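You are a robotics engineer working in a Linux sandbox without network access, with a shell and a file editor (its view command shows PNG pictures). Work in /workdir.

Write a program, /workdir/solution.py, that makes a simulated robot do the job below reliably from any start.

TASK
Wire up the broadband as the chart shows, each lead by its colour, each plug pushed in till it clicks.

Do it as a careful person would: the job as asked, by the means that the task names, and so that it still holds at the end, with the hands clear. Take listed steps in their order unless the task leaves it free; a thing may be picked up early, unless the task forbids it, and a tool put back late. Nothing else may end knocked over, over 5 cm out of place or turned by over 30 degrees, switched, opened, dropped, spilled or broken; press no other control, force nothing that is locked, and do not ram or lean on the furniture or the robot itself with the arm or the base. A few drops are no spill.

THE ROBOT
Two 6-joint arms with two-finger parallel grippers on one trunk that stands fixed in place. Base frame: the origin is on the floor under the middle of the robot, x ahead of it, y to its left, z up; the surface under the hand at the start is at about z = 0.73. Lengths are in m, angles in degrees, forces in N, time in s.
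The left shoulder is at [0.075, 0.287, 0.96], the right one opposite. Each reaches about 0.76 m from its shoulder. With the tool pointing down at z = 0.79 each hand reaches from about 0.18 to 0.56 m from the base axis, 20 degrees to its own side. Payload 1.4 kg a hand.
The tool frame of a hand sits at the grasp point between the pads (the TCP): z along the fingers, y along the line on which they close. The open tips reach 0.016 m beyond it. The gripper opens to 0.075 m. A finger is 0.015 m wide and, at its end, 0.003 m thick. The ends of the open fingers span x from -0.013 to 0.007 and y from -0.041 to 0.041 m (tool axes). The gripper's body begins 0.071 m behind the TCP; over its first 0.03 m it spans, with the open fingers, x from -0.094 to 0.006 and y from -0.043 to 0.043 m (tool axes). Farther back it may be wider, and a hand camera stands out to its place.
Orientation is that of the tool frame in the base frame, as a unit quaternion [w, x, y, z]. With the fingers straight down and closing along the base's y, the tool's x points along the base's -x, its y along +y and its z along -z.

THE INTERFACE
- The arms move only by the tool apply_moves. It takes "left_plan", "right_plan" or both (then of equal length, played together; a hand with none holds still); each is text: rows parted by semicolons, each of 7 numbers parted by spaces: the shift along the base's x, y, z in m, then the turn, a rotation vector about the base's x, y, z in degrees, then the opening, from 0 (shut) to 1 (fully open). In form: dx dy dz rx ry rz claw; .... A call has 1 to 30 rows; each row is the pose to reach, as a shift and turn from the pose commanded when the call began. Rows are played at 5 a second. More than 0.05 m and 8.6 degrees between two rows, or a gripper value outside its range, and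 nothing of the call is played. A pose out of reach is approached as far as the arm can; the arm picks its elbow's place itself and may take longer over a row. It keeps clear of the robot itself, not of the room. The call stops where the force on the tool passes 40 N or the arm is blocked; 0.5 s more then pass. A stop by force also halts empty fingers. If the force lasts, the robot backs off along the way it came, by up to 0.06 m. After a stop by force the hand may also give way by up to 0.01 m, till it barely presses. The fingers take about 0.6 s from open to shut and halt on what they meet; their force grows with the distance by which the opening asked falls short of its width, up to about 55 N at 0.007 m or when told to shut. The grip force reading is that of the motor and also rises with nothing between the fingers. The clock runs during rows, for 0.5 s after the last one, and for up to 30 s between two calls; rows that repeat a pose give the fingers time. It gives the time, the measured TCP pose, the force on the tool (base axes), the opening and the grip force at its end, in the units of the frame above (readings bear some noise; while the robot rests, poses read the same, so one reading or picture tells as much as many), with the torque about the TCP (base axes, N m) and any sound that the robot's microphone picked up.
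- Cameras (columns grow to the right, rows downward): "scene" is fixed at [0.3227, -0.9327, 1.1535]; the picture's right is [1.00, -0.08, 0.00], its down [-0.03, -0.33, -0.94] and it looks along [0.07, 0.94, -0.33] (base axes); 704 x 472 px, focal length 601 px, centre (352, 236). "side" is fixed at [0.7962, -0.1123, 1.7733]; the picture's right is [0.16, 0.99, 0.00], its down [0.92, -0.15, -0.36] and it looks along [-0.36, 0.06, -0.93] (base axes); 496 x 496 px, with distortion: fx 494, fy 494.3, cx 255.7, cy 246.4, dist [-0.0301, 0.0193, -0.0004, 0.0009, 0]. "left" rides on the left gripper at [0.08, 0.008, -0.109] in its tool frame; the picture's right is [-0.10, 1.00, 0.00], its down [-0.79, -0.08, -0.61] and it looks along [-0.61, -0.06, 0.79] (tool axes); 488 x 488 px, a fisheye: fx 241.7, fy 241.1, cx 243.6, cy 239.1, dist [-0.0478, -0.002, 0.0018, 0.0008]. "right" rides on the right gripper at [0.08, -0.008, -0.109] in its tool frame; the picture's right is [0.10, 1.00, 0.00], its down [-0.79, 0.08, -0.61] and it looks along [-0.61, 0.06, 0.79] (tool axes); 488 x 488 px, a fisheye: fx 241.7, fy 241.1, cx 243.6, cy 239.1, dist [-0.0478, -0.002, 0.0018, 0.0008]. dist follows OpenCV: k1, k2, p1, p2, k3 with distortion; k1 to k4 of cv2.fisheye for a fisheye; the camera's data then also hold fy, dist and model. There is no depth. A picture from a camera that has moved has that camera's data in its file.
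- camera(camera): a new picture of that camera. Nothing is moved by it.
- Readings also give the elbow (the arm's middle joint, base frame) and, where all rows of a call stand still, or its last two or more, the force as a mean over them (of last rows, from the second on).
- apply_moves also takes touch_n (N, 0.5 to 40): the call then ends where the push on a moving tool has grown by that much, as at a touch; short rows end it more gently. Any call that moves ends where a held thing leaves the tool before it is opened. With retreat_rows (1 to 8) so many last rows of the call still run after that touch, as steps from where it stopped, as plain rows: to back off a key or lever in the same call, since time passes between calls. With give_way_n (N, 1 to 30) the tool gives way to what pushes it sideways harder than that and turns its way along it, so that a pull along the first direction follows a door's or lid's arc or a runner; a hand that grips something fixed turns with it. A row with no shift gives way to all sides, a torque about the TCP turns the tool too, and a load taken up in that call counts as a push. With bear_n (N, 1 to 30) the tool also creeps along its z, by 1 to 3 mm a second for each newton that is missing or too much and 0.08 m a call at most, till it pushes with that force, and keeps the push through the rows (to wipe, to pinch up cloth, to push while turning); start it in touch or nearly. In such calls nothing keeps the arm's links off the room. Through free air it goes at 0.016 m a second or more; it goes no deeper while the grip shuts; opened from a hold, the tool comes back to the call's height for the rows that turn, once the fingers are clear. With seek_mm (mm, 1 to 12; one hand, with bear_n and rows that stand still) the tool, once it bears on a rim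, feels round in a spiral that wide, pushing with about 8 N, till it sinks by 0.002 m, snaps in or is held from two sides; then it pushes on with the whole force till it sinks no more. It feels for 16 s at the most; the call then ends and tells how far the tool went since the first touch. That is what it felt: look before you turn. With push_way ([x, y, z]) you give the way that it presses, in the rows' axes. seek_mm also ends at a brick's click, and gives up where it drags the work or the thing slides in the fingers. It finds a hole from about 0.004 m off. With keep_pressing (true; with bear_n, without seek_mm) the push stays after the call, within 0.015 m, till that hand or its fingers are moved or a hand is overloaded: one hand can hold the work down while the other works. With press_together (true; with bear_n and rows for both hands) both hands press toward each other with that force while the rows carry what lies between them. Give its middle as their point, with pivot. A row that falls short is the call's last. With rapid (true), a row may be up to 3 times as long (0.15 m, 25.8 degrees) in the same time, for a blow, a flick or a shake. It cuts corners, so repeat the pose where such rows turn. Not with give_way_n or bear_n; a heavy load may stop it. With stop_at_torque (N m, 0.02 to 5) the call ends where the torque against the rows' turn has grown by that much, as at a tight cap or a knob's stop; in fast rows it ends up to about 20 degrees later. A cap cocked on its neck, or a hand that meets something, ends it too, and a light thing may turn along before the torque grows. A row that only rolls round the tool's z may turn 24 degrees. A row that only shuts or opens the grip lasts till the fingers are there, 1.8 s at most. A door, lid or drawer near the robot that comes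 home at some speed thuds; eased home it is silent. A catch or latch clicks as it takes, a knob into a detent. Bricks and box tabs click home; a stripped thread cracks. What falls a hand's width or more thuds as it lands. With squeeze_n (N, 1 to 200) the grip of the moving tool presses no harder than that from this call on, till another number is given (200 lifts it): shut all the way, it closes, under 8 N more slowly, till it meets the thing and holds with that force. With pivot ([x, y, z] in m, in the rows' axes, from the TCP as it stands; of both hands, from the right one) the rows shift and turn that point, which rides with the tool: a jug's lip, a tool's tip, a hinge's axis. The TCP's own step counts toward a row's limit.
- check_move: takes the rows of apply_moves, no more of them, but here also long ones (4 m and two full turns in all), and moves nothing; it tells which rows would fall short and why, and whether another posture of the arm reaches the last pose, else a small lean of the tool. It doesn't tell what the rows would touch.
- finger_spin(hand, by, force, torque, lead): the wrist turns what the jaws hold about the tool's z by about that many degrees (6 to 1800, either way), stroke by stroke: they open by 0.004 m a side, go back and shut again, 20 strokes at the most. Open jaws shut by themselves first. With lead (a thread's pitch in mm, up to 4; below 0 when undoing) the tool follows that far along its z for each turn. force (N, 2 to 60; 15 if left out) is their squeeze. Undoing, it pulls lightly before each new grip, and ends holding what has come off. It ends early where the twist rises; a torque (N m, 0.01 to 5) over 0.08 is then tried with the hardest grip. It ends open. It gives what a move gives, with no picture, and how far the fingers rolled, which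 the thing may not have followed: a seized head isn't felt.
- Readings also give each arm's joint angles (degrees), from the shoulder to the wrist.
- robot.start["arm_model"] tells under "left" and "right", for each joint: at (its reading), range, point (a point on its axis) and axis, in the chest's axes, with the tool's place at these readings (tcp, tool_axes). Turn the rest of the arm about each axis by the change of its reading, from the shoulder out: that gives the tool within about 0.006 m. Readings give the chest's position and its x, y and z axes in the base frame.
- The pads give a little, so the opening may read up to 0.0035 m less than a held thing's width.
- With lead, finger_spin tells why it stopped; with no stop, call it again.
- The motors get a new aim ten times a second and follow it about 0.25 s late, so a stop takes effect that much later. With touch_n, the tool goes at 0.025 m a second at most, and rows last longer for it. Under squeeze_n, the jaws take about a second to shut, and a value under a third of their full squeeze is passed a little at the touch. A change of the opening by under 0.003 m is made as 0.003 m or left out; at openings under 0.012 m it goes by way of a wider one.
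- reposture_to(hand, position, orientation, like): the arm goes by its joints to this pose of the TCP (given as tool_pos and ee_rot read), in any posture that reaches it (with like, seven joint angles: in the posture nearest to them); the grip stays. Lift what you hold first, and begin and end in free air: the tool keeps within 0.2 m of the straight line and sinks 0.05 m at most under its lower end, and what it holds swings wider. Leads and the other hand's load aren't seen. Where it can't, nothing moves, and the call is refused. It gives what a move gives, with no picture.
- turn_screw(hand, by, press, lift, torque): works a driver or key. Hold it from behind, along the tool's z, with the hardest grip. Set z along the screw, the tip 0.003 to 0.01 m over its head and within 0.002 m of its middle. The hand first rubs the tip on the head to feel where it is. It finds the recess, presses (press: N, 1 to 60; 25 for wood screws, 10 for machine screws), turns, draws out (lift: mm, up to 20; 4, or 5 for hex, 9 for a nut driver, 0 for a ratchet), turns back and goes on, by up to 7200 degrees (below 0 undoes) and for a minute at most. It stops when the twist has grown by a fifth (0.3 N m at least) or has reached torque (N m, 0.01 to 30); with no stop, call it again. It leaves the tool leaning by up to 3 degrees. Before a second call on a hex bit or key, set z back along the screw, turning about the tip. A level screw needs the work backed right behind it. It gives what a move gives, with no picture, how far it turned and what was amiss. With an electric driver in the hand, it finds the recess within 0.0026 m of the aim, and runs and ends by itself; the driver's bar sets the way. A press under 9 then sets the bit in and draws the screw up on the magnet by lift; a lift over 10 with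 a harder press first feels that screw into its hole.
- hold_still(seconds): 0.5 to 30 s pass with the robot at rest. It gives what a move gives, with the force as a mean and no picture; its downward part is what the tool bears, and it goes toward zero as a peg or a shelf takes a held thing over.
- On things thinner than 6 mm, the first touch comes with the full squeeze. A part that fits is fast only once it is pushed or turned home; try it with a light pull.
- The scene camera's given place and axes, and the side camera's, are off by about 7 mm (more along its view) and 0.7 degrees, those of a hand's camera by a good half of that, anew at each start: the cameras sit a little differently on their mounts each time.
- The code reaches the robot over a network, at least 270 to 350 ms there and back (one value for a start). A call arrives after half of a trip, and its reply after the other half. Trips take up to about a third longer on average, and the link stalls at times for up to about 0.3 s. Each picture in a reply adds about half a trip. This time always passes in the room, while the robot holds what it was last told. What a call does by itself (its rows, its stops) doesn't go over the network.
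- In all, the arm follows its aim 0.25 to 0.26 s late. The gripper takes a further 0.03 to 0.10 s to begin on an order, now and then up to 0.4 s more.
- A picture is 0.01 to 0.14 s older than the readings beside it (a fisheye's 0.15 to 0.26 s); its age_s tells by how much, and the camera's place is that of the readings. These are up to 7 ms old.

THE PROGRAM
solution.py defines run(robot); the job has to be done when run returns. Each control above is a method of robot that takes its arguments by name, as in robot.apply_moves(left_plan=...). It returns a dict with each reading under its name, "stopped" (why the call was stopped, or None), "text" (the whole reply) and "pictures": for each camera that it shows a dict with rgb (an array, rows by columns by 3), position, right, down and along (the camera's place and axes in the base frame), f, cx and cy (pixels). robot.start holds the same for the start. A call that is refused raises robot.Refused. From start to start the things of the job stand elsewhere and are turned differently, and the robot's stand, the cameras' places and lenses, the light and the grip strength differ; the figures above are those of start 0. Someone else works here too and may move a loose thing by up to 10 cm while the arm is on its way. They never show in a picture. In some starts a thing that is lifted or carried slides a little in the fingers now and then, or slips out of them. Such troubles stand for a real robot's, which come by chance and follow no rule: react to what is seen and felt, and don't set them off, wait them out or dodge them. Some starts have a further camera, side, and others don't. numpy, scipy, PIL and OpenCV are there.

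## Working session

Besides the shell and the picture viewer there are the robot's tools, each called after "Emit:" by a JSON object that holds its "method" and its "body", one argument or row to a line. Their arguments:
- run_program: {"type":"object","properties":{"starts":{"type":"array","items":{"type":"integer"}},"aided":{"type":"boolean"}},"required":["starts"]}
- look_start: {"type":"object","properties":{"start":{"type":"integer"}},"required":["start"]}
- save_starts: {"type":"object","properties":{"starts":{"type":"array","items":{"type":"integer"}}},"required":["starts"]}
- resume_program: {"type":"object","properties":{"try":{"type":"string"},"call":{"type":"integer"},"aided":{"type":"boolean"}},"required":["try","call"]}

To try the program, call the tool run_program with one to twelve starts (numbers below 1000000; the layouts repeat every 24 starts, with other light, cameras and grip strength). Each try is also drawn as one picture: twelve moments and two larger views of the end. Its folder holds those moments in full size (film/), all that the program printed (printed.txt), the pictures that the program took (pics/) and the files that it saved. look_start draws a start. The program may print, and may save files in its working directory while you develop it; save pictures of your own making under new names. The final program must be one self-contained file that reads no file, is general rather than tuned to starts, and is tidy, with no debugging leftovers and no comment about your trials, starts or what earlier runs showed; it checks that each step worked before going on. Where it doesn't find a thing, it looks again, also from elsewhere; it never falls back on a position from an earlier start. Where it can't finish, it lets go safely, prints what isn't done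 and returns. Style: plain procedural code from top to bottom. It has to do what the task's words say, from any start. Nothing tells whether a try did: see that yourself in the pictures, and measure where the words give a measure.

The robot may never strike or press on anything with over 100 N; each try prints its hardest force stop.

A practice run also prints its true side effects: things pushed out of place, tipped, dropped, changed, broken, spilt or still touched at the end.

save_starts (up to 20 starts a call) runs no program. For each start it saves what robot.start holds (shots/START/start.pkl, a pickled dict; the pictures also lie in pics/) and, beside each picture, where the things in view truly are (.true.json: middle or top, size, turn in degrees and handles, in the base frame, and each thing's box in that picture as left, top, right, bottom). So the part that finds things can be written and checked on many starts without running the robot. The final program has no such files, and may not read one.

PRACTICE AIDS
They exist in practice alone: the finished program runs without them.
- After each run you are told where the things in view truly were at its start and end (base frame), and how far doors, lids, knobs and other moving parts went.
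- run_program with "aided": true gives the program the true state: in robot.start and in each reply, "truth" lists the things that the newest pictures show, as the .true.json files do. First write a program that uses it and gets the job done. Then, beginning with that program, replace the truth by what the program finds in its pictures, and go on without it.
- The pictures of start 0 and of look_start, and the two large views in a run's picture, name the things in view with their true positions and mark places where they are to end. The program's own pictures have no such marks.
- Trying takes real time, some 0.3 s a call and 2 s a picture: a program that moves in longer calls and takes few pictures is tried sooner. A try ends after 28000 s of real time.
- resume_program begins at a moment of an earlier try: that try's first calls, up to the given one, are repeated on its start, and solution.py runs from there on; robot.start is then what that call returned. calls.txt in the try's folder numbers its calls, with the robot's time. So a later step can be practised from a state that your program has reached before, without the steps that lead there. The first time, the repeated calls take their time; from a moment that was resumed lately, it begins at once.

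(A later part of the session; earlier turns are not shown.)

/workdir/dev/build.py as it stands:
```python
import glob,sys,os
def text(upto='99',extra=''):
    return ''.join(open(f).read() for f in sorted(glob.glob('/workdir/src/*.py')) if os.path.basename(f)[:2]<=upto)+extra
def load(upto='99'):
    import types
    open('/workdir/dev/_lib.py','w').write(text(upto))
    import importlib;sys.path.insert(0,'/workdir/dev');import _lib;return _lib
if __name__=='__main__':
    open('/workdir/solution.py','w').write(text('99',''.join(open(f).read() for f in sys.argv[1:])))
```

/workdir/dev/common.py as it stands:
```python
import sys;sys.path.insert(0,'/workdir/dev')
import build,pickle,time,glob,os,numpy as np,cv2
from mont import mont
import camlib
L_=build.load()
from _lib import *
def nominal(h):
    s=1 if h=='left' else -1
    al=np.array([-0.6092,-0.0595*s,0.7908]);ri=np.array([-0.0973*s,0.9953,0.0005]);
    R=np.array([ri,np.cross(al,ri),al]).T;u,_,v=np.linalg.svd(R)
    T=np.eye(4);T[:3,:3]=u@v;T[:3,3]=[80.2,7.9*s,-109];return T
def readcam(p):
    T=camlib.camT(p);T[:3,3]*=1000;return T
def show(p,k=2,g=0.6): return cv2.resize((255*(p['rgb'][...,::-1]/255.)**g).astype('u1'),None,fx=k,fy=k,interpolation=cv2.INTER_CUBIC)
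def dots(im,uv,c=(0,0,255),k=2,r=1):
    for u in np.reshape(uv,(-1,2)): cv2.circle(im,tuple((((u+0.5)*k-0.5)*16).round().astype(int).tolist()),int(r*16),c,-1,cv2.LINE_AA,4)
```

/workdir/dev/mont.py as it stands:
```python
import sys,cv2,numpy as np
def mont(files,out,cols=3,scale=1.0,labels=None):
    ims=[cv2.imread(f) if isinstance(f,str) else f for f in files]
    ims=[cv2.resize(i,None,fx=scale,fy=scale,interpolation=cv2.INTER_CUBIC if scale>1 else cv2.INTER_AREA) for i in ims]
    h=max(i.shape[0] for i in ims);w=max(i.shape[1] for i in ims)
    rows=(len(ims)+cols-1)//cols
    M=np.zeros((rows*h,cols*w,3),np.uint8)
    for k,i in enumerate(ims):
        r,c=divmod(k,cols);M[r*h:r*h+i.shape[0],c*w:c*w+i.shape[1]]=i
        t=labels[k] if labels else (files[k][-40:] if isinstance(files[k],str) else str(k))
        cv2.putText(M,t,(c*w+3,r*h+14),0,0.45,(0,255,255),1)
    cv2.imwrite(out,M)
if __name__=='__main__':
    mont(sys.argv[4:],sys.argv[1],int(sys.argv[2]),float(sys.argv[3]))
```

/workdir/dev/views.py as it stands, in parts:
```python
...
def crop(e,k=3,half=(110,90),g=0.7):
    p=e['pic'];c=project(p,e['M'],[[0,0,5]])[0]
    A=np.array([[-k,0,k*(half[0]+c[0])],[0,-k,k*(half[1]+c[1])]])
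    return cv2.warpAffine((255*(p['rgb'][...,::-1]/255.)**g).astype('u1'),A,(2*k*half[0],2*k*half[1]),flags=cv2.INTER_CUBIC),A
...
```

```bash
cd /workdir && awk '/^\[87 /,/^\[113 /' runs/015_start1/log.txt | sed 's/array//g' | cut -c1-230; cat dev/views.py
```

```text
[87 130s] LOOK #23 wire right marks 18 tool [ -34.17 -290.28   99.28] corr [-0.26  0.17 -0.34  0.01 -0.13  0.1 ] sd [0.22 0.16 0.18 0.04 0.11 0.06]
[87 130s] HOME? ('BACKUP', '12 V') [0.   5.79] true-est nose [-0.    0.    0.42] pitch/yaw [-1.  0.]
[87 130s] ==== RESULT black ('BACKUP', '12 V') home
[87 130s] ORDER 7.0 whiR blaL bluR bluL redR redL yelL yelR
[87 130s] ==== WIRE white ('BACKUP', 'USB') [ -76. -153.] 0
[88 133s]   mv inspect r 5 [-48.94 140.97   1.01   0.65   3.1   -0.29] short [ 1.06  4.57  1.11  0.18 -0.15  0.21] F [ 1.3  0.8 -0.6] w 32.0/32 g0  
[89 133s] LOOK #24 inspect right marks 20 tool [ -84.73 -158.16   99.29] corr [ 0.71 -1.04  0.38 -0.44 -0.11  0.17] sd [0.19 0.23 0.27 0.03 0.1  0.05]
[89 133s] INSPECT right 36 8.999999999999996 [ -76. -152.] -9 true-est nose [-0.89  0.13  0.  ] pitch/yaw [0. 0.]
[90 136s]   mv pick_up r 4 [  0.5    8.5  -62.63   0.86  -3.36  -8.9 ] short [-0.5  -1.5  -5.43 -0.14  0.29 -0.24] F [0.6 0.1 0. ] w 32.0/32 g0  
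[91 137s]   mv pick_up r 2 [-0.5  -1.5  -5.43 -0.11  0.3  -0.24] short [ 0.7  -0.4   0.77  0.33  0.03  0.18] F [0.3 0.8 0.5] w 32.0/32 g0  
[92 138s]   mv pick_up r 4 [  0.73  -0.4  -20.87   0.33   0.03   0.17] short [ 0.63 -0.1  -2.27  0.09 -0.2   0.1 ] F [-3.6 -0.1  5. ] w 32.0/32 g0  
[93 140s]   mv set_grip r 2 [0. 0. 0. 0. 0. 0.] short [-1.8  -0.7  -0.8  -0.2   0.53  0.04] F [-1.6 -0.3  2. ] w 14.8/0 g50  
[94 140s] HELD #25 score 4.5 change [5.99 4.64] 2 prior: true-est nose [ 0.1  -0.65 -1.  ] pitch/yaw [0.   0.14] fit: true-est nose [-5.69 -0.65 -5.84] pitch/yaw [-2.    0.14]
[95 142s]   mv rise r 6 [-0.18 -0.03 82.66  0.01 -0.   -0.  ] short [ 2.52  0.77  8.16  0.2  -1.   -0.15] F [ 0.  -0.4 -2.8] w 14.8/0 g50  
[96 145s]   mv push_home r 10 [  18.3  -203.26    6.78   -1.53   -1.45    8.92] short [ 0.8   0.14 -4.22 -0.48  0.45  0.1 ] F [-0.3  0.4  0.5] w 14.8/0 g50  
[97 147s]   mv push_home r 5 [  0.92   0.09 -55.53  -0.51   0.42   0.09] short [-2.68  0.79 -1.73  0.21  0.29  0.11] F [-0.1 -0.1  0.6] w 14.8/0 g50  
[98 147s] LOOK #26 push_home right marks 6 tool [ -63.34 -348.17   50.91] corr [-0.65  0.69  0.3   0.6  -0.04 -0.56] sd [0.57 0.28 0.3  0.05 0.15 0.15]
[98 147s] HELD #26 score 6.6 change [-1.05  2.72] -4 prior: true-est nose [-7.19 -0.99 -6.29] pitch/yaw [-1.68 -0.33] fit: true-est nose [-6.75 -0.99 -8.56] pitch/yaw [ 2.32 -0.32]
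[99 149s]   mv push_home r 3 [25.55  0.61  0.36 -0.38  4.31  0.58] short [ 1.45 -0.39  2.26 -0.07 -0.09  0.18] F [-2.3  0.6 -0.2] w 14.8/0 g50  
[100 150s]   mv push_home r 2 [ 1.45 -0.39  2.26 -0.07 -0.09  0.18] short [-0.55 -0.19  0.46 -0.07  0.05 -0.18] F [-2.3  0.8  0. ] w 14.8/0 g50  
[101 152s]   mv push_home r 2 [-0.55 -0.19  0.46 -0.07  0.05 -0.18] short [-0.55  0.01  0.36  0.26 -0.1  -0.08] F [-0.5  0.5  0.1] w 14.8/0 g50  
[102 153s]   mv push_home r 2 [-0.55  0.01  0.36  0.26 -0.1  -0.08] short [ 0.55 -0.39  0.86  0.11 -0.09 -0.  ] F [ 0.1  0.4 -0.5] w 14.8/0 g50  
[103 154s]   mv push_home r 2 [ 0.55 -0.39  0.86  0.11 -0.09 -0.  ] short [ 1.35 -0.69  0.96 -0.36 -0.3  -0.03] F [-1.4  1.1 -0.2] w 14.8/0 g51  
[104 154s] LOOK #27 push_home right marks 10 tool [ -39.63 -346.31   50.42] corr [-0.21  0.97 -0.35 -0.12  0.15  0.31] sd [0.44 0.23 0.24 0.05 0.13 0.13]
[105 156s]   mv push_home r 2 [ 1.55 -1.68  1.32 -0.23 -0.47 -0.34] short [-1.05 -0.58 -0.08  0.07  0.11 -0.13] F [ 0.5 -0.3  0.7] w 14.8/0 g50  
[106 157s]   mv push_home r 2 [-1.05 -0.58 -0.08  0.07  0.11 -0.13] short [-0.85  0.02  0.02  0.03  0.11 -0.02] F [-0.1 -0.2 -1.4] w 14.8/0 g50  
[107 159s]   mv push_home r 2 [-0.85  0.02  0.02  0.03  0.11 -0.02] short [ 1.55 -0.38  1.12 -0.19 -0.25 -0.09] F [ 1.1  0.4 -1. ] w 14.8/0 g50  
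[108 160s]   mv push_home r 2 [ 1.55 -0.38  1.12 -0.19 -0.25 -0.09] short [ 0.05  0.62 -0.48 -0.04  0.01  0.2 ] F [ 6.2 -0.1 -2.6] w 14.8/0 g50  
[109 161s]   mv push_home r 2 [ 0.05  0.62 -0.48 -0.04  0.01  0.2 ] short [ 0.45 -0.48  0.32 -0.08 -0.25 -0.05] F [-3.7  1.4  0.2] w 14.8/0 g50  
[110 161s] LOOK #28 push_home right marks 10 tool [ -38.76 -347.58   51.4 ] corr [-0.27 -0.03  0.07 -0.02 -0.05 -0.19] sd [0.43 0.22 0.25 0.05 0.14 0.13]
[111 167s]   mv press r 21 [11.94  0.19  0.03  0.    0.    0.  ] short [ 2.04  1.29 -5.87  0.01  0.26  0.36] F [-5.8  0.7  2.7] w 14.8/0 g50  
[111 167s] PRESS USB-A False travel 11.9 20 went [ 9.9  -1.24  5.84] true nose (([-10.26,   0.  ,  -8.81]), ([2., 0.]))
[112 171s]   mv press r 27 [ 0.  0.  0. -0. -0. -0.] short [20.6  -5.4   7.9  -0.92 -5.24 -0.05] F [-6.2  0.8  0.5] w 14.8/0 g50  ['stopped in row 18 (right hand): the arm was blocked; the commanded pose is now the measured one']
[112 171s] PRESS USB-A False travel 0.0 28 went [-20.81   5.65  -7.17] true nose None
[113 173s]   mv push_home r 3 [-14.65  -5.19  -0.86  -0.99  -5.11   0.46] short [-27.05   1.51 -10.46   0.51   6.05  -0.72] F [ 0.8  0.3 -0.8] w 14.8/0 g50  
from common import *
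def crop(e,k=3,half=(110,90),g=0.7):
    p=e['pic'];c=project(p,e['M'],[[0,0,5]])[0]
    A=np.array([[-k,0,k*(half[0]+c[0])],[0,-k,k*(half[1]+c[1])]])
    return cv2.warpAffine((255*(p['rgb'][...,::-1]/255.)**g).astype('u1'),A,(2*k*half[0],2*k*half[1]),flags=cv2.INTER_CUBIC),A
if __name__=='__main__':
    L=pickle.load(open('/workdir/runs/%s/log.pkl'%sys.argv[1],'rb'));I=eval(sys.argv[2])
    if len(sys.argv)>3: mont([cv2.rotate(show(L[i]['pic'],1.2,0.7),cv2.ROTATE_180) for i in I],'/workdir/view/a.png',3,1,['%d %s'%(i,L[i]['tag']) for i in I])
    else: mont([crop(L[i],3,(75,70))[0] for i in I],'/workdir/view/a.png',4,1,['%d %s'%(i,L[i]['tag']) for i in I])
```

```bash
cd /workdir && awk '/^\[333 /,/^\[389 /' runs/015_start7/log.txt | sed 's/array//g' | grep -v "mv push_home . 2 " | cut -c1-230
```

```text
[333 529s] LOOK #81 wire left marks 13 tool [-37.51 319.7   99.42] corr [-0.42 -0.29 -0.4  -0.08  0.   -0.15] sd [0.4  0.22 0.27 0.06 0.15 0.1 ]
[333 529s] HOME? ('TELEPHONE', 'LINE') [0.5  6.43] true-est nose [-0.25  0.44  0.  ] pitch/yaw [0. 1.]
[333 529s] ==== RESULT red ('TELEPHONE', 'LINE') home
[333 529s] ORDER 4.7 yelL yelR
[333 529s] ==== WIRE yellow ('ROUTER', 'WAN') [-88.  72.] -8
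[334 532s]   mv inspect l 7 [ -57.91 -248.26    1.26    0.4     3.54   -8.43] short [-1.91  5.54 -3.74 -0.01  0.37  0.2 ] F [-1.2  1.2 -0.1] w 30.9/31 g0  
[335 532s] LOOK #82 inspect left marks 15 tool [-94.15  67.56 102.98] corr [ 0.19  0.14 -0.74  0.45 -0.22 -0.2 ] sd [0.25 0.3  0.38 0.03 0.13 0.06]
[335 532s] INSPECT left 36 0.5750606663525275 [-88.  72.] -8 true-est nose [ 1.77 -0.14 -0.5 ] pitch/yaw [0. 1.]
[336 535s]   mv pick_up l 4 [ -2.56   5.47 -66.93  -0.88  -2.37   0.4 ] short [ 1.94 -1.93 -0.43 -0.11 -0.32 -0.07] F [ 0.  -1.   1.7] w 30.9/31 g0  
[337 537s]   mv pick_up l 2 [ 1.94 -1.93 -0.43 -0.11 -0.32 -0.07] short [ 0.84 -2.23  1.17 -0.07 -0.28 -0.17] F [-1.8 -0.3  0.8] w 30.9/31 g0  
[338 538s]   mv pick_up l 2 [ 0.84 -2.23  1.17 -0.07 -0.28 -0.17] short [-1.36 -0.53  0.27  0.13  0.53 -0.1 ] F [-4.4  2.7  2.6] w 30.9/31 g0  
[339 539s]   mv pick_up l 2 [-1.36 -0.53  0.27  0.13  0.53 -0.1 ] short [-0.36 -1.03  0.57 -0.09 -0.19  0.3 ] F [-1.5  0.4  0.4] w 30.9/31 g0  
[340 541s]   mv pick_up l 4 [ -0.33  -1.05 -21.04  -0.09  -0.19   0.3 ] short [-0.73 -0.55 -2.74 -0.03 -0.3   0.08] F [-0.5  0.4  0.5] w 30.9/31 g0  
[341 542s]   mv set_grip l 2 [0. 0. 0. 0. 0. 0.] short [-1.    1.1  -0.4   0.28  0.23 -0.02] F [-1.9  0.7  1.8] w 14.1/0 g60  
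[342 542s] HELD #83 score 4.3 change [0. 0.] 0 prior: true-est nose [ 2.48  2.42 -0.49] pitch/yaw [-0.    1.07] fit: true-est nose [ 2.48  2.42 -0.49] pitch/yaw [-0.    1.07]
[343 545s]   mv rise l 6 [-0.16  0.08 82.39 -0.01 -0.   -0.01] short [ 5.14 -4.42 12.59 -0.9  -1.51 -0.08] F [ 0.1 -0.7 -1.6] w 14.1/0 g60  
[344 547s]   mv push_home l 5 [37.14 68.58 12.58 -0.47 -1.5   8.  ] short [ 5.34 14.28  1.48  2.09 -0.47  1.83] F [ 3.3 -4.  -2.7] w 14.1/0 g60  
[345 549s]   mv push_home l 5 [  5.47  14.23 -45.21   2.1   -0.32   1.86] short [ -7.73   4.03 -12.11   1.     1.85   0.06] F [-1.7 -2.2 -0.2] w 14.1/0 g60  
[346 549s] LOOK #84 push_home left marks 11 tool [-54.57 138.99  66.16] corr [ 0.02 -2.01  0.45 -0.32  0.06 -0.24] sd [0.24 0.26 0.29 0.03 0.12 0.07]
[346 549s] HELD #84 score 5.9 change [-0.    1.05] -1 prior: true-est nose [ 1.73  1.46 -0.8 ] pitch/yaw [-0.2   0.32] fit: true-est nose [ 1.7   1.46 -1.88] pitch/yaw [0.8 0.3]
[347 551s]   mv push_home l 3 [18.05  5.94 -9.49  1.29  1.83  0.35] short [ 4.55  5.64  0.71  0.18 -0.79  0.76] F [-4.3 -2.4  0.4] w 14.0/0 g60  
[352 556s] LOOK #85 push_home left marks 10 tool [-36.93 141.78  56.12] corr [-0.55 -1.32  0.05 -0.14  0.05 -0.08] sd [0.22 0.22 0.24 0.04 0.12 0.07]
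[358 563s] LOOK #86 push_home left marks 10 tool [-36.17 143.41  57.9 ] corr [ 0.08 -0.65  0.05 -0.09 -0.07 -0.06] sd [0.21 0.21 0.23 0.04 0.12 0.07]
[364 570s] LOOK #87 push_home left marks 8 tool [-36.36 143.96  56.35] corr [ 0.12 -0.34 -0.   -0.01  0.04 -0.05] sd [0.23 0.23 0.25 0.04 0.12 0.08]
[365 576s]   mv press l 21 [15.14 -0.03 -0.    0.    0.    0.  ] short [ 3.34  0.27 -1.   -0.25 -1.08 -0.85] F [-8.4 -5.3  4.9] w 14.0/0 g60  
[365 576s] PRESS RJ45 False travel 15.1 20 went [11.9  -0.28  0.93] true nose (([-1.25,  0.  , -1.  ]), ([0., 0.]))
[366 580s]   mv press l 27 [ 0.  0.  0. -0. -0.  0.] short [ 0.3   2.6  -1.1   1.35 -0.86 -0.2 ] F [-1.7 -0.2 -0.5] w 14.0/0 g60  ['stopped in row 16 (left hand): the force on the tool passed its limit at 40 N (the readings are fr
[366 580s] PRESS RJ45 False travel 0.0 28 went [-0.37 -2.63  1.31] true nose None
[367 582s]   mv push_home l 4 [-37.39   3.99  -4.86   1.21  -2.02  -0.91] short [-32.99   7.09  -2.76   1.97   7.06  -0.78] F [ 17.7  -4.6 -12.6] w 14.3/0 g60  
[368 582s] LOOK #88 push_home left marks 4 tool [-27.52 143.39  54.91] corr [ 1.62  5.35 -1.55  0.35 -1.14  0.72] sd [0.29 0.28 0.27 0.05 0.17 0.1 ]
[368 582s] HELD #88 score 5.5 change [-0.04 -1.35] 3 prior: true-est nose [ 1.46  1.98 -2.97] pitch/yaw [5.17 0.58] fit: true-est nose [ 1.58  1.98 -1.54] pitch/yaw [2.17 0.63]
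[369 584s]   mv push_home l 3 [-8.68  1.71  3.08  1.73  8.21 -1.42] short [25.92 -1.29  6.68 -1.12 -4.53  1.15] F [ 1.9 -2.8 -2.3] w 14.1/0 g60  
[370 586s]   mv push_home l 3 [25.92 -1.29  6.68 -1.09 -4.54  1.16] short [ 2.22 -0.49 -8.22 -0.41 -0.27  0.18] F [-0.6 -0.3 -0.2] w 14.1/0 g60  
[374 590s] LOOK #89 push_home left marks 10 tool [-36.95 142.69  59.87] corr [-1.25 -2.61  1.51 -0.14  1.12 -0.43] sd [0.2  0.21 0.24 0.04 0.12 0.07]
[380 597s] LOOK #90 push_home left marks 10 tool [-37.   143.55  57.74] corr [-0.08 -0.61 -0.11 -0.04  0.07 -0.11] sd [0.22 0.22 0.24 0.04 0.12 0.07]
[386 604s] LOOK #91 push_home left marks 10 tool [-36.84 144.13  57.42] corr [-0.03 -0.18  0.13 -0.01  0.02  0.04] sd [0.22 0.23 0.25 0.04 0.13 0.08]
[387 610s]   mv press l 21 [15.61 -0.05  0.01 -0.    0.    0.  ] short [ 6.71 -0.15 -2.39 -0.2  -1.41 -0.71] F [-7.6 -3.   4.4] w 14.0/0 g60  
[387 610s] PRESS RJ45 False travel 15.6 20 went [8.97 0.14 2.29] true nose (([-2.31,  0.  , -2.76]), ([4., 0.]))
[388 614s]   mv press l 27 [ 0.  0.  0.  0. -0. -0.] short [ 0.1   1.4  -0.9   0.28 -0.63  0.18] F [-3.1 -1.1 -2.8] w 14.0/0 g60  ['stopped in row 18 (left hand): the arm was blocked; the commanded pose is now the measured one']
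[388 614s] PRESS RJ45 False travel 0.0 28 went [-0.09 -1.38  1.01] true nose None
[389 616s]   mv push_home l 4 [-34.24   2.2   -7.12   0.32  -2.1   -0.4 ] short [-10.84   2.9   -4.22   0.72   2.7   -0.24] F [ 1.2 -1.6 -0.7] w 14.0/0 g60  
```

```bash
cd /workdir && awk '/^\[201 /,/^\[229 /' runs/015_start2/log.txt | sed 's/array//g' | grep -v "mv push_home . 2 " | cut -c1-230;  awk '/^\[327 /,/^\[332 /' runs/015_start2/log.txt | sed 's/array//g' | cut -c1-230
```

```text
[201 323s] LOOK #51 survey left marks 20 tool [-104.97  279.09  181.43] corr [ 1.4  -1.93  2.71 -0.28 -0.11  0.03] sd [0.5  0.34 0.46 0.07 0.14 0.06]
[201 323s] SEEN blue ('ROUTER', 'LAN') [-72. 164.] 8
[201 323s] SEEN blue ('DRIVE', 'LAN') [-61.  68.] 5
[201 323s] SEEN red ('TELEPHONE', 'LINE') [-165.  386.] 8
[201 323s] SEEN red ('ROUTER', 'PHONE') [-152.  291.] 7
[201 323s] SEEN yellow ('ROUTER', 'WAN') [-146.   72.] 26
[201 323s] SEEN yellow ('FIBRE', 'LAN') [-108.  -18.] 25
[201 323s] ORDER 3.2 bluR bluL redR redL yelL yelR
[201 323s] ==== WIRE blue ('DRIVE', 'LAN') [-61.  68.] 5
[202 327s]   mv park l 4 [-101.81   91.93   38.18   -0.25    5.34   -0.47] short [-2.21  3.63 -3.92  0.18  0.57  0.19] F [ 5.3 -1.6  2.6] w 74.5/75 g0  
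[203 330s]   mv inspect r 12 [ 138.52  443.14 -119.66    2.14  -16.86    4.99] short [-2.18 -0.26 -4.76 -0.34  0.27 -0.28] F [-1.5 -1.7  0.2] w 31.4/31 g0  
[204 330s] LOOK #52 inspect right marks 22 tool [-65.51  67.47 101.72] corr [ 1.94 -0.38 -2.94 -1.14  0.01  0.29] sd [0.17 0.21 0.23 0.03 0.09 0.05]
[204 330s] INSPECT right 36 1.000000000000001 [-61.  68.] 6 true-est nose [ 0.2   0.46 -0.5 ] pitch/yaw [0. 0.]
[205 334s]   mv pick_up r 4 [ -3.24   0.77 -65.81   1.09  -2.78   0.34] short [-3.94  0.37 -0.41 -0.27 -0.07  0.35] F [ 3.1  3.9 -0.1] w 31.4/31 g0  
[206 335s]   mv pick_up r 2 [-3.94  0.37 -0.41 -0.28 -0.07  0.35] short [ 1.76  0.17  4.59  0.35 -0.28 -0.06] F [ 2.6 -0.1 -0.7] w 31.4/31 g0  
[207 336s]   mv pick_up r 2 [ 1.76  0.17  4.59  0.35 -0.28 -0.06] short [ 2.06  1.27  2.99  0.2  -0.29  0.02] F [ 1.5  1.4 -0.9] w 31.4/31 g0  
[208 338s]   mv pick_up r 2 [ 2.06  1.27  2.99  0.2  -0.29  0.02] short [ 1.06  0.77  0.09  0.19 -0.14  0.01] F [ 0.3 -0.3 -0.2] w 31.4/31 g0  
[209 339s]   mv pick_up r 4 [  1.2    0.88 -21.64   0.19  -0.14   0.01] short [-2.5  -2.52 -7.04 -0.55  0.65 -0.08] F [ 0.1 -0.5  0.1] w 31.4/31 g0  
[210 341s]   mv set_grip r 2 [0. 0. 0. 0. 0. 0.] short [-0.4  -0.7  -0.2  -0.02  0.25  0.  ] F [ 0.7 -0.3  0.4] w 14.0/0 g50  
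[211 341s] HELD #53 score 5.8 change [-1.  0.] -0 prior: true-est nose [ 0.2  -2.69 -0.5 ] pitch/yaw [ 0.  -0.1] fit: true-est nose [ 1.2  -2.69 -0.5 ] pitch/yaw [ 0.  -0.1]
[212 343s]   mv rise r 5 [-0.64 -0.49 78.87 -0.    0.   -0.  ] short [ 1.56  3.21  7.27  0.48 -0.7   0.13] F [-1.1 -1.1 -2.1] w 14.0/0 g50  
[213 346s]   mv push_home r 10 [   9.95 -218.36    7.87   -0.52   -1.31   -5.91] short [-0.35 -3.06 -5.03 -0.12 -0.03 -0.04] F [ 2.7  0.6 -0.7] w 14.0/0 g50  
[214 348s]   mv push_home r 5 [  0.16  -2.96 -48.31  -0.12  -0.03  -0.05] short [ 0.76 -0.06 -2.41 -0.16  0.34  0.07] F [-0.4  0.5  0.3] w 14.0/0 g50  
[215 348s] LOOK #54 push_home right marks 15 tool [ -59.97 -145.43   61.7 ] corr [ 0.74  1.69  1.97  0.52  0.2  -0.03] sd [0.27 0.32 0.27 0.03 0.11 0.08]
[215 348s] HELD #54 score 6.6 change [0. 0.] -0 prior: true-est nose [-1.09 -0.69  0.62] pitch/yaw [0.14 0.09] fit: true-est nose [-1.09 -0.69  0.62] pitch/yaw [0.14 0.09]
[216 350s]   mv push_home r 3 [25.84 -2.21 -1.26 -0.7   0.12  0.08] short [-0.06 -0.81  1.54  0.02  0.27  0.09] F [-2.   0.4  0.9] w 14.0/0 g50  
[221 356s] LOOK #55 push_home right marks 15 tool [ -34.45 -147.81   59.55] corr [-0.44 -0.42 -0.1   0.02  0.04  0.  ] sd [0.22 0.23 0.22 0.03 0.1  0.07]
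[223 358s] LOOK #56 push_home right marks 15 tool [ -33.8  -148.35   59.9 ] corr [ 0.13 -0.82 -0.24 -0.03  0.05 -0.1 ] sd [0.22 0.23 0.22 0.03 0.1  0.07]
[226 361s] LOOK #57 push_home right marks 15 tool [ -34.08 -148.23   59.96] corr [-0.05 -0.95  0.17  0.11 -0.01 -0.12] sd [0.22 0.24 0.22 0.03 0.1  0.07]
[227 367s]   mv press r 21 [15.3  -0.26  0.06  0.   -0.    0.  ] short [ 2.1  -0.16 -0.84  0.18 -0.21  0.18] F [-2.2 -0.2  0.3] w 14.0/0 g50  
[227 367s] PRESS RJ45 False travel 15.3 20 went [13.35  0.12  0.87] true nose (([-4.25, -1.8 ,  0.  ]), ([0., 0.]))
[228 372s]   mv press r 27 [ 0.  0.  0.  0. -0. -0.] short [ 1.    0.1  -1.   -0.24 -0.87  0.03] F [-5.2 -0.8 -2. ] w 14.0/0 g50  ['stopped in row 19 (right hand): the arm was blocked; the commanded pose is now the measured one']
[228 372s] PRESS RJ45 False travel 0.0 28 went [-1.   -0.1   1.02] true nose None
[229 373s]   mv push_home r 4 [-37.91   1.69  -4.64  -0.05  -1.03   0.29] short [-33.21  -1.01  -2.54  -1.01   7.05   0.4 ] F [ 17.2   1.6 -14.4] w 14.0/0 g50  
[327 526s] LOOK #78 push_home right marks 10 tool [ -34.77 -147.22   57.01] corr [-0.   -0.01  0.07  0.03  0.05 -0.01] sd [0.28 0.27 0.22 0.04 0.1  0.08]
[328 532s]   mv press r 21 [14.76 -0.25  0.08 -0.    0.   -0.  ] short [ 1.96 -0.15 -3.22 -0.38 -0.26 -0.28] F [-1.   1.4  0.3] w 14.0/0 g50  
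[328 532s] PRESS RJ45 False travel 14.8 20 went [12.91  0.17  3.16] true nose (([-3.25, -0.8 , -3.  ]), ([0., 0.]))
[329 537s]   mv press r 27 [ 0.  0.  0. -0. -0.  0.] short [ 2.1  -0.4  -0.2   0.38 -1.12  0.01] F [-2.6  0.4  0.9] w 14.0/0 g50  ['heard: snap', 'stopped in row 19 (right hand): the arm was blocked; the commanded pose is now the 
[329 537s] PRESS RJ45 True travel 0.0 28 went [-2.11  0.32  0.28] true nose None
[330 538s]   mv set_grip r 2 [0. 0. 0. 0. 0. 0.] short [-5.2   0.2  -2.8  -0.21  1.74  0.18] F [1.  0.9 0.1] w 27.0/27 g0  
[331 540s]   mv let_go r 4 [-15.26   0.18  37.32   0.01   0.01  -0.  ] short [-7.36  1.88 -2.38 -0.27  1.86  0.03] F [ 1.4  0.8 -0.8] w 27.0/27 g0  
[332 540s] LOOK #79 wire right marks 21 tool [ -26.77 -149.31  102.19] corr [-0.48 -0.77 -0.03 -0.01 -0.04 -0.  ] sd [0.18 0.15 0.16 0.03 0.08 0.05]
```

```bash
cd /workdir/dev && python views.py 015_start7 "[82,83,84,87,88,91]" full && cp ../view/a.png ../view/b.png && python views.py 015_start2 "[52,53,54,57,58,79]" full
```

```text
(no output)
```

View /workdir/view/b.png

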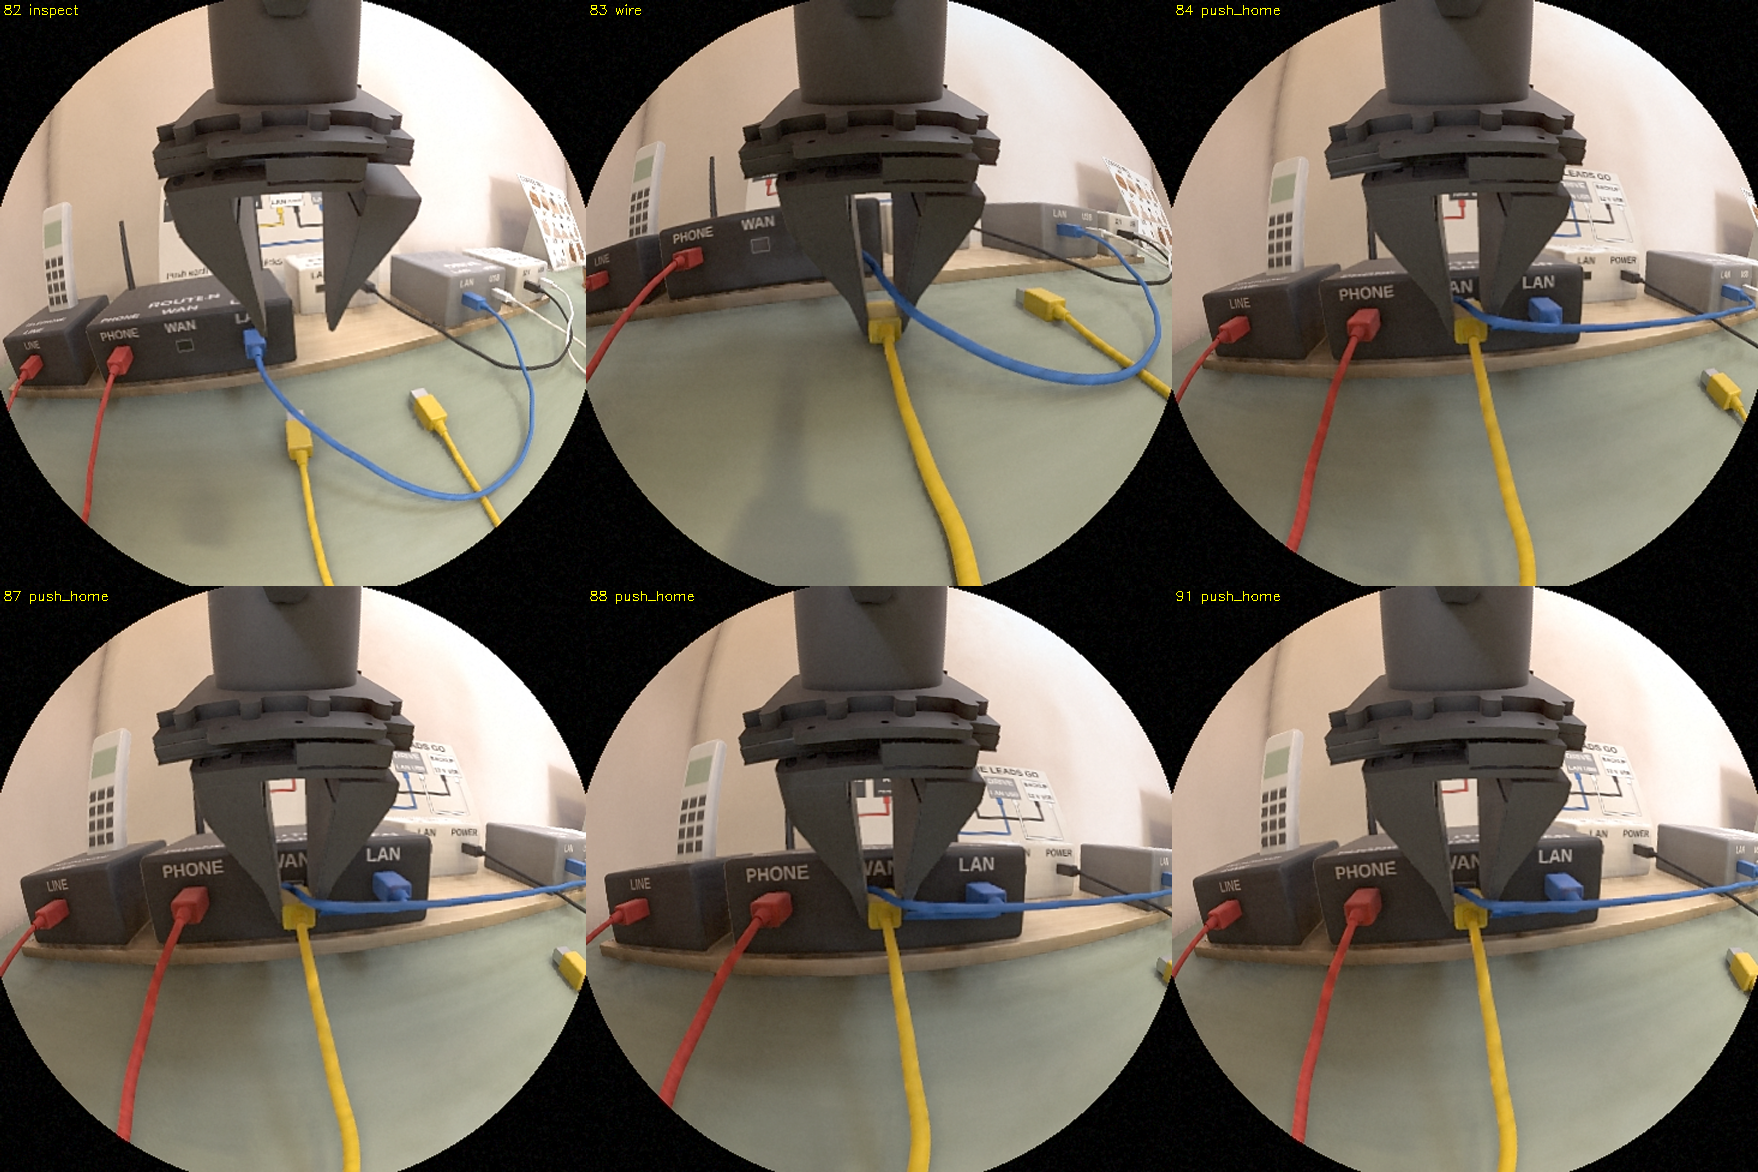

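View /workdir/view/a.png

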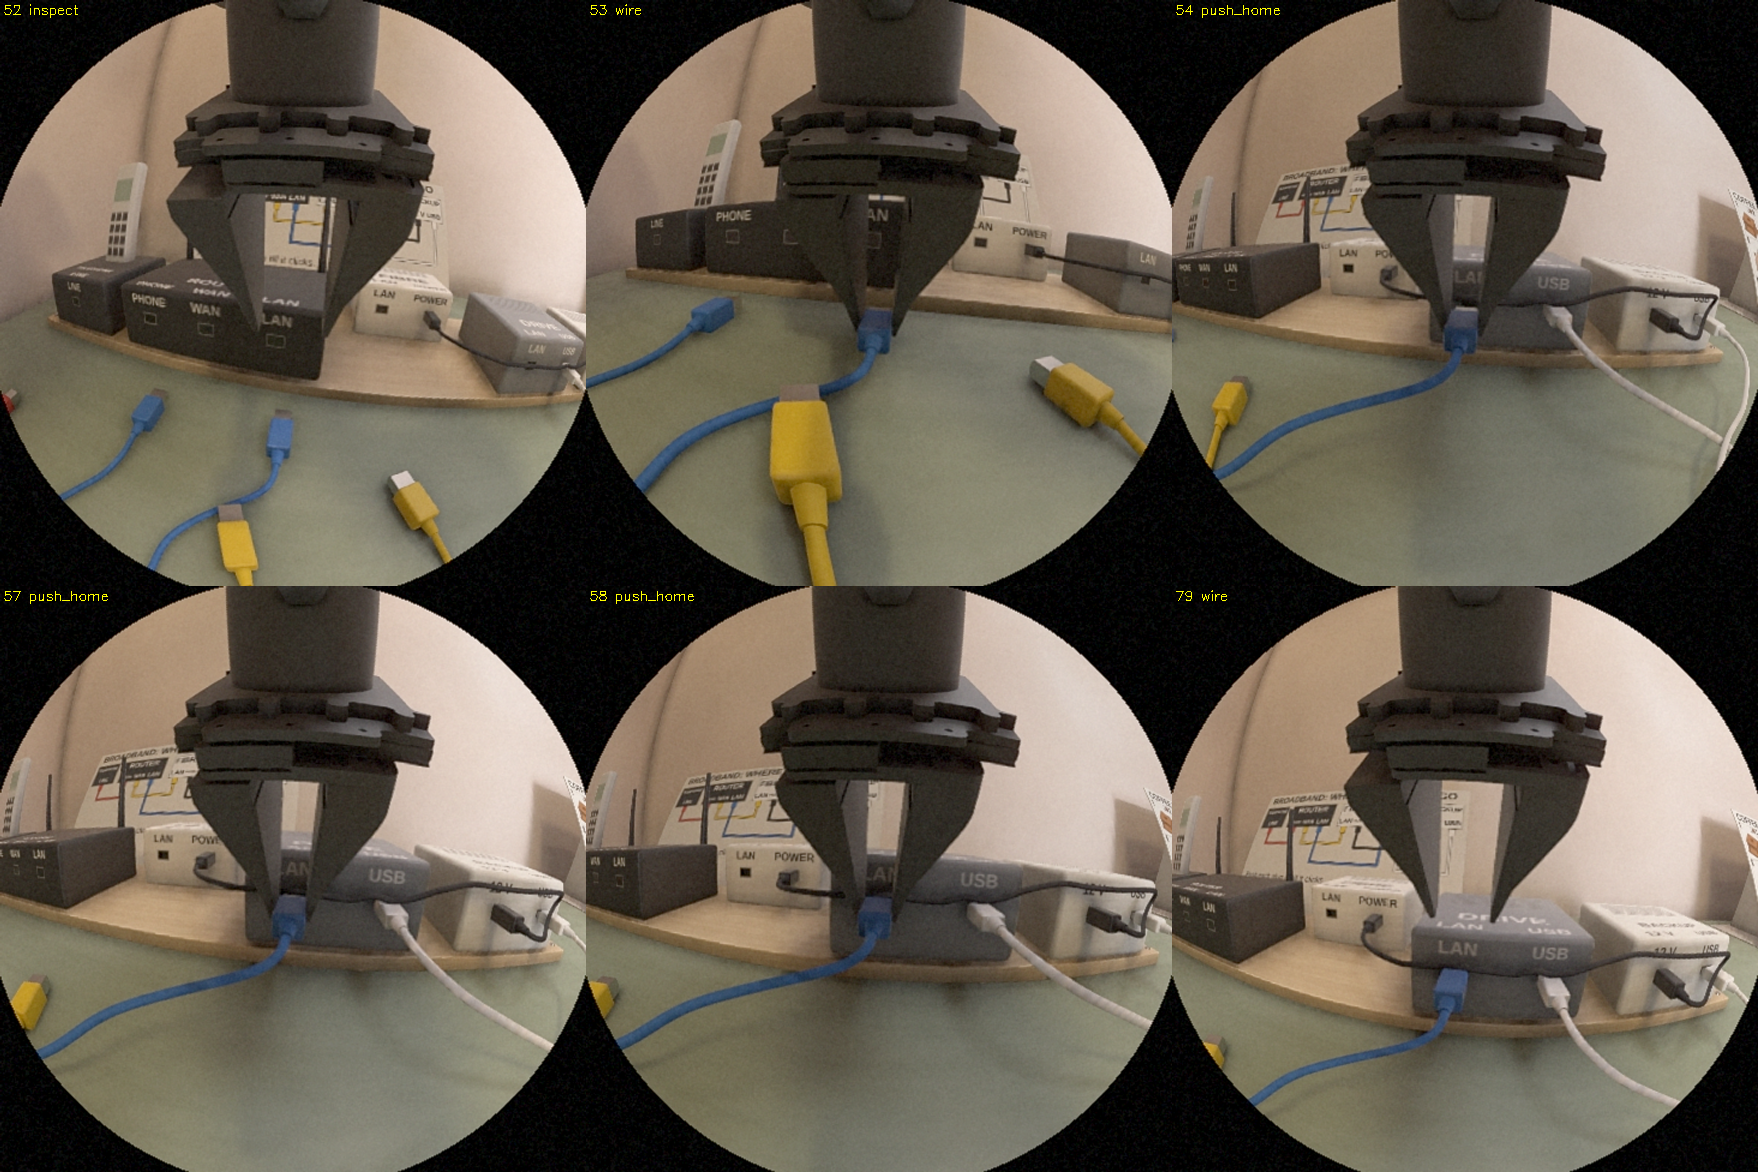

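```bash
cd /workdir && grep -hE "HELD" runs/015_start*/log.txt | sed 's/array//g; s/true-est nose//g; s/pitch.yaw//g' | cut -c1-170 | head -0; cat > dev/t_h2.py <<'E'
from common import *
import glob
for run in sys.argv[1:]:
    L=pickle.load(open('/workdir/runs/%s/log.pkl'%run,'rb'))
    print(run,[(i,e['kind'],e['tag'][0]) for i,e in enumerate(L) if 'fitted' in e and e['kind']=='USB-A'])
E
cd dev; python t_h2.py 015_start1 015_start2 015_start4 015_start7; cat common.py; for s in 1 2 4 7; do awk '/WIRE white ..BACKUP/{p=1} /RESULT/{p=0} p' ../runs/015_start$s/log.txt | grep -E "HELD|INSPECT" | sed 's/array//g; s/true-est nose//g; s/pitch.yaw//g' | cut -c1-170; echo; done
```

```text
015_start1 [(25, 'USB-A', 'w'), (26, 'USB-A', 'p'), (29, 'USB-A', 'p'), (33, 'USB-A', 'p'), (36, 'USB-A', 'p'), (39, 'USB-A', 'p'), (101, 'USB-A', 'w'), (102, 'USB-A', 'p')]
015_start2 [(39, 'USB-A', 'w'), (40, 'USB-A', 'p'), (44, 'USB-A', 'p')]
015_start4 [(55, 'USB-A', 'w'), (56, 'USB-A', 'p')]
015_start7 [(32, 'USB-A', 'w'), (33, 'USB-A', 'p'), (37, 'USB-A', 'p'), (41, 'USB-A', 'p'), (43, 'USB-A', 'p'), (47, 'USB-A', 'p'), (49, 'USB-A', 'p')]
import sys;sys.path.insert(0,'/workdir/dev')
import build,pickle,time,glob,os,numpy as np,cv2
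from mont import mont
import camlib
L_=build.load()
from _lib import *
def nominal(h):
    s=1 if h=='left' else -1
    al=np.array([-0.6092,-0.0595*s,0.7908]);ri=np.array([-0.0973*s,0.9953,0.0005]);
    R=np.array([ri,np.cross(al,ri),al]).T;u,_,v=np.linalg.svd(R)
    T=np.eye(4);T[:3,:3]=u@v;T[:3,3]=[80.2,7.9*s,-109];return T
def readcam(p):
    T=camlib.camT(p);T[:3,3]*=1000;return T
def show(p,k=2,g=0.6): return cv2.resize((255*(p['rgb'][...,::-1]/255.)**g).astype('u1'),None,fx=k,fy=k,interpolation=cv2.INTER_CUBIC)
def dots(im,uv,c=(0,0,255),k=2,r=1):
    for u in np.reshape(uv,(-1,2)): cv2.circle(im,tuple((((u+0.5)*k-0.5)*16).round().astype(int).tolist()),int(r*16),c,-1,cv2.LINE_AA,4)
[89 133s] INSPECT right 36 8.999999999999996 [ -76. -152.] -9  [-0.89  0.13  0.  ]  [0. 0.]
[94 140s] HELD #25 score 4.5 change [5.99 4.64] 2 prior:  [ 0.1  -0.65 -1.  ]  [0.   0.14] fit:  [-5.69 -0.65 -5.84]  [-2.    0.14]
[98 147s] HELD #26 score 6.6 change [-1.05  2.72] -4 prior:  [-7.19 -0.99 -6.29]  [-1.68 -0.33] fit:  [-6.75 -0.99 -8.56]  [ 2.32 -0.32]
[114 173s] HELD #29 score 7.9 change [-3.84 -8.8 ] 16 prior:  [-5.65 -0.62 -8.76]  [1.95 0.24] fit:  [-1.74 -0.62 -0.46]  [-14.05   0.31]
[134 202s] HELD #33 score 6.7 change [-2.16  4.85] -7 prior:  [-2.05 -0.5  -0.37]  [-14.64  -0.45] fit:  [-0.52 -0.5  -5.2 ]  [-7.64 -0.47]
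[146 223s] HELD #36 score 6.2 change [-4.08  3.7 ] -5 prior:  [ 0.1  -0.37 -4.42]  [-6.6   0.31] fit:  [ 3.46 -0.37 -8.45]  [-1.6   0.28]
[159 245s] HELD #39 score 6.7 change [-5.48 -5.52] 12 prior:  [ 3.17 -0.74 -7.79]  [-4.12  0.09] fit:  [ 8.93 -0.74 -0.42]  [-16.12   0.18]
[427 658s] INSPECT right 36 87.99999999999999 [ -88. -313.] -88  [ 0.41  1.7  -3.57]  [18.88 15.85]
[429 664s] INSPECT right 36 20.000000000000007 [ -91. -315.] -68  [-1.24 -2.14 -3.57]  [18.99 -3.96]
[431 667s] INSPECT right 36 8.000000000000021 [ -90. -315.] -76  [-1.31 -0.81 -3.57]  [18.99  3.96]
[436 674s] HELD #101 score 5.3 change [-5.48 -2.32] 12 prior:  [-3.42 -2.39 -2.39]  [12.   -1.03] fit:  [ 2.03 -2.39  0.36]  [-0.   -1.04]
[440 682s] HELD #102 score 6.5 change [0.  0.2] -0 prior:  [ 2.4  -0.28 -0.01]  [-0.58  0.34] fit:  [ 2.4  -0.28 -0.21]  [-0.58  0.34]

[142 224s] INSPECT right 36 9.000000000000005 [ -89. -105.] -48  [-3.61 -1.73  0.  ]  [0. 0.]
[148 233s] HELD #39 score 6.4 change [-3.74 -4.43] 15 prior:  [-3.26 -1.84 -1.04]  [-0.02 -3.1 ] fit:  [-0.41 -1.84  3.4 ]  [-15.01  -3.17]
[152 241s] HELD #40 score 5.0 change [-0.03 -1.06] -3 prior:  [-0.29 -1.36 -1.16]  [-3.07 -1.53] fit:  [-0.27 -1.36 -0.09]  [-0.07 -1.5 ]
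[172 272s] HELD #44 score 5.6 change [-0.   0.8] 0 prior:  [-2.46 -0.95 -6.67]  [11.42 -0.1 ] fit:  [-2.46 -0.95 -7.47]  [11.42 -0.1 ]
[477 772s] INSPECT right 10 None [-108. -280.] 123  [-118.43  -15.84   41.72]  [-2.68 63.98]
[544 882s] INSPECT right 10 None [-110. -278.] 126  [-122.18  -10.49   41.72]  [-2.71 60.99]
[574 928s] INSPECT right 10 None [-111. -277.] 126  [-123.39  -11.25   41.72]  [-2.71 60.99]
[604 974s] INSPECT right 10 None [-109. -279.] 123  [-119.87  -15.85   41.72]  [-2.68 63.98]
[634 1021s] INSPECT right 10 None [-111. -277.] 126  [-123.5   -10.93   41.72]  [-2.71 60.99]

[222 327s] INSPECT right 36 24.999999999999996 [-117.  -70.] 25  [-0.35  1.7   0.  ]  [0. 1.]
[224 330s] INSPECT right 36 0.9999999999999909 [-117.  -70.] 26  [-0.14  1.21  0.  ]  [0. 0.]
[231 340s] HELD #55 score 3.3 change [-2.  0.] 0 prior:  [ 0.35 -1.76 -1.01]  [0.   0.04] fit:  [ 2.35 -1.76 -1.01]  [0.   0.04]
[235 348s] HELD #56 score 3.7 change [-1.  -0.2] 0 prior:  [-1.68 -1.06 -1.18]  [ 0.32 -0.48] fit:  [-0.68 -1.06 -0.98]  [ 0.32 -0.48]

[124 186s] INSPECT right 36 1.9999999999999973 [ -82. -135.] 8  [-0.17  0.22  0.  ]  [0. 0.]
[130 194s] HELD #32 score 3.4 change [-6.  0.] -0 prior:  [-0.31 -3.25 -0.27]  [ 0.   -0.09] fit:  [ 5.69 -3.25 -0.27]  [ 0.   -0.09]
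[134 201s] HELD #33 score 5.2 change [5.84 0.35] 7 prior:  [-1.93 -0.26 -1.39]  [0.06 0.42] fit:  [-7.5  -0.26 -2.67]  [-6.94  0.4 ]
[151 229s] HELD #37 score 5.2 change [ 1.   -0.18] 1 prior:  [-7.05 -0.55 -1.96]  [-7.51 -0.41] fit:  [-8.01 -0.55 -1.92]  [-8.51 -0.41]
[170 258s] HELD #41 score 5.9 change [-0.03 -1.74] 3 prior:  [-7.74 -1.15 -2.18]  [-7.29 -0.09] fit:  [-7.67 -1.15 -0.84]  [-10.29  -0.09]
[178 276s] HELD #43 score 4.2 change [1.  0.2] 0 prior:  [-7.17 -0.95 -1.26]  [-10.28   0.29] fit:  [-8.17 -0.95 -1.46]  [-10.28   0.29]
[194 303s] HELD #47 score 5.2 change [-0.12  4.27] -6 prior:  [-7.37 -0.64 -0.62]  [-11.55   0.12] fit:  [-7.72 -0.64 -4.1 ]  [-5.55  0.13]
[203 321s] HELD #49 score 4.4 change [0.92 2.9 ] -5 prior:  [-7.83 -0.65 -3.37]  [-4.43 -0.01] fit:  [-9.26 -0.65 -5.48]  [ 0.57 -0.01]
```

```bash
cd /workdir/dev && cat > v2.py <<'E'
from views import *
items=eval(sys.argv[1]);ims=[];labs=[]
for run,I in items:
    L=pickle.load(open('/workdir/runs/%s/log.pkl'%run,'rb'))
    for i in I:
        ims.append(crop(L[i],5,(38,42),1.0)[0] if len(sys.argv)<3 else cv2.rotate(show(L[i]['pic'],1.0,0.7),cv2.ROTATE_180));labs.append('%s %d %s'%(run,i,L[i]['tag']))
mont(ims,'/workdir/view/a.png',4 if len(sys.argv)<3 else 3,1,labs)
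E
python v2.py "[('015_start1',[25,26,29,101]),('015_start2',[39,40,44]),('015_start4',[55,56]),('015_start7',[32,33,37])]"
```

```text
(no output)
```

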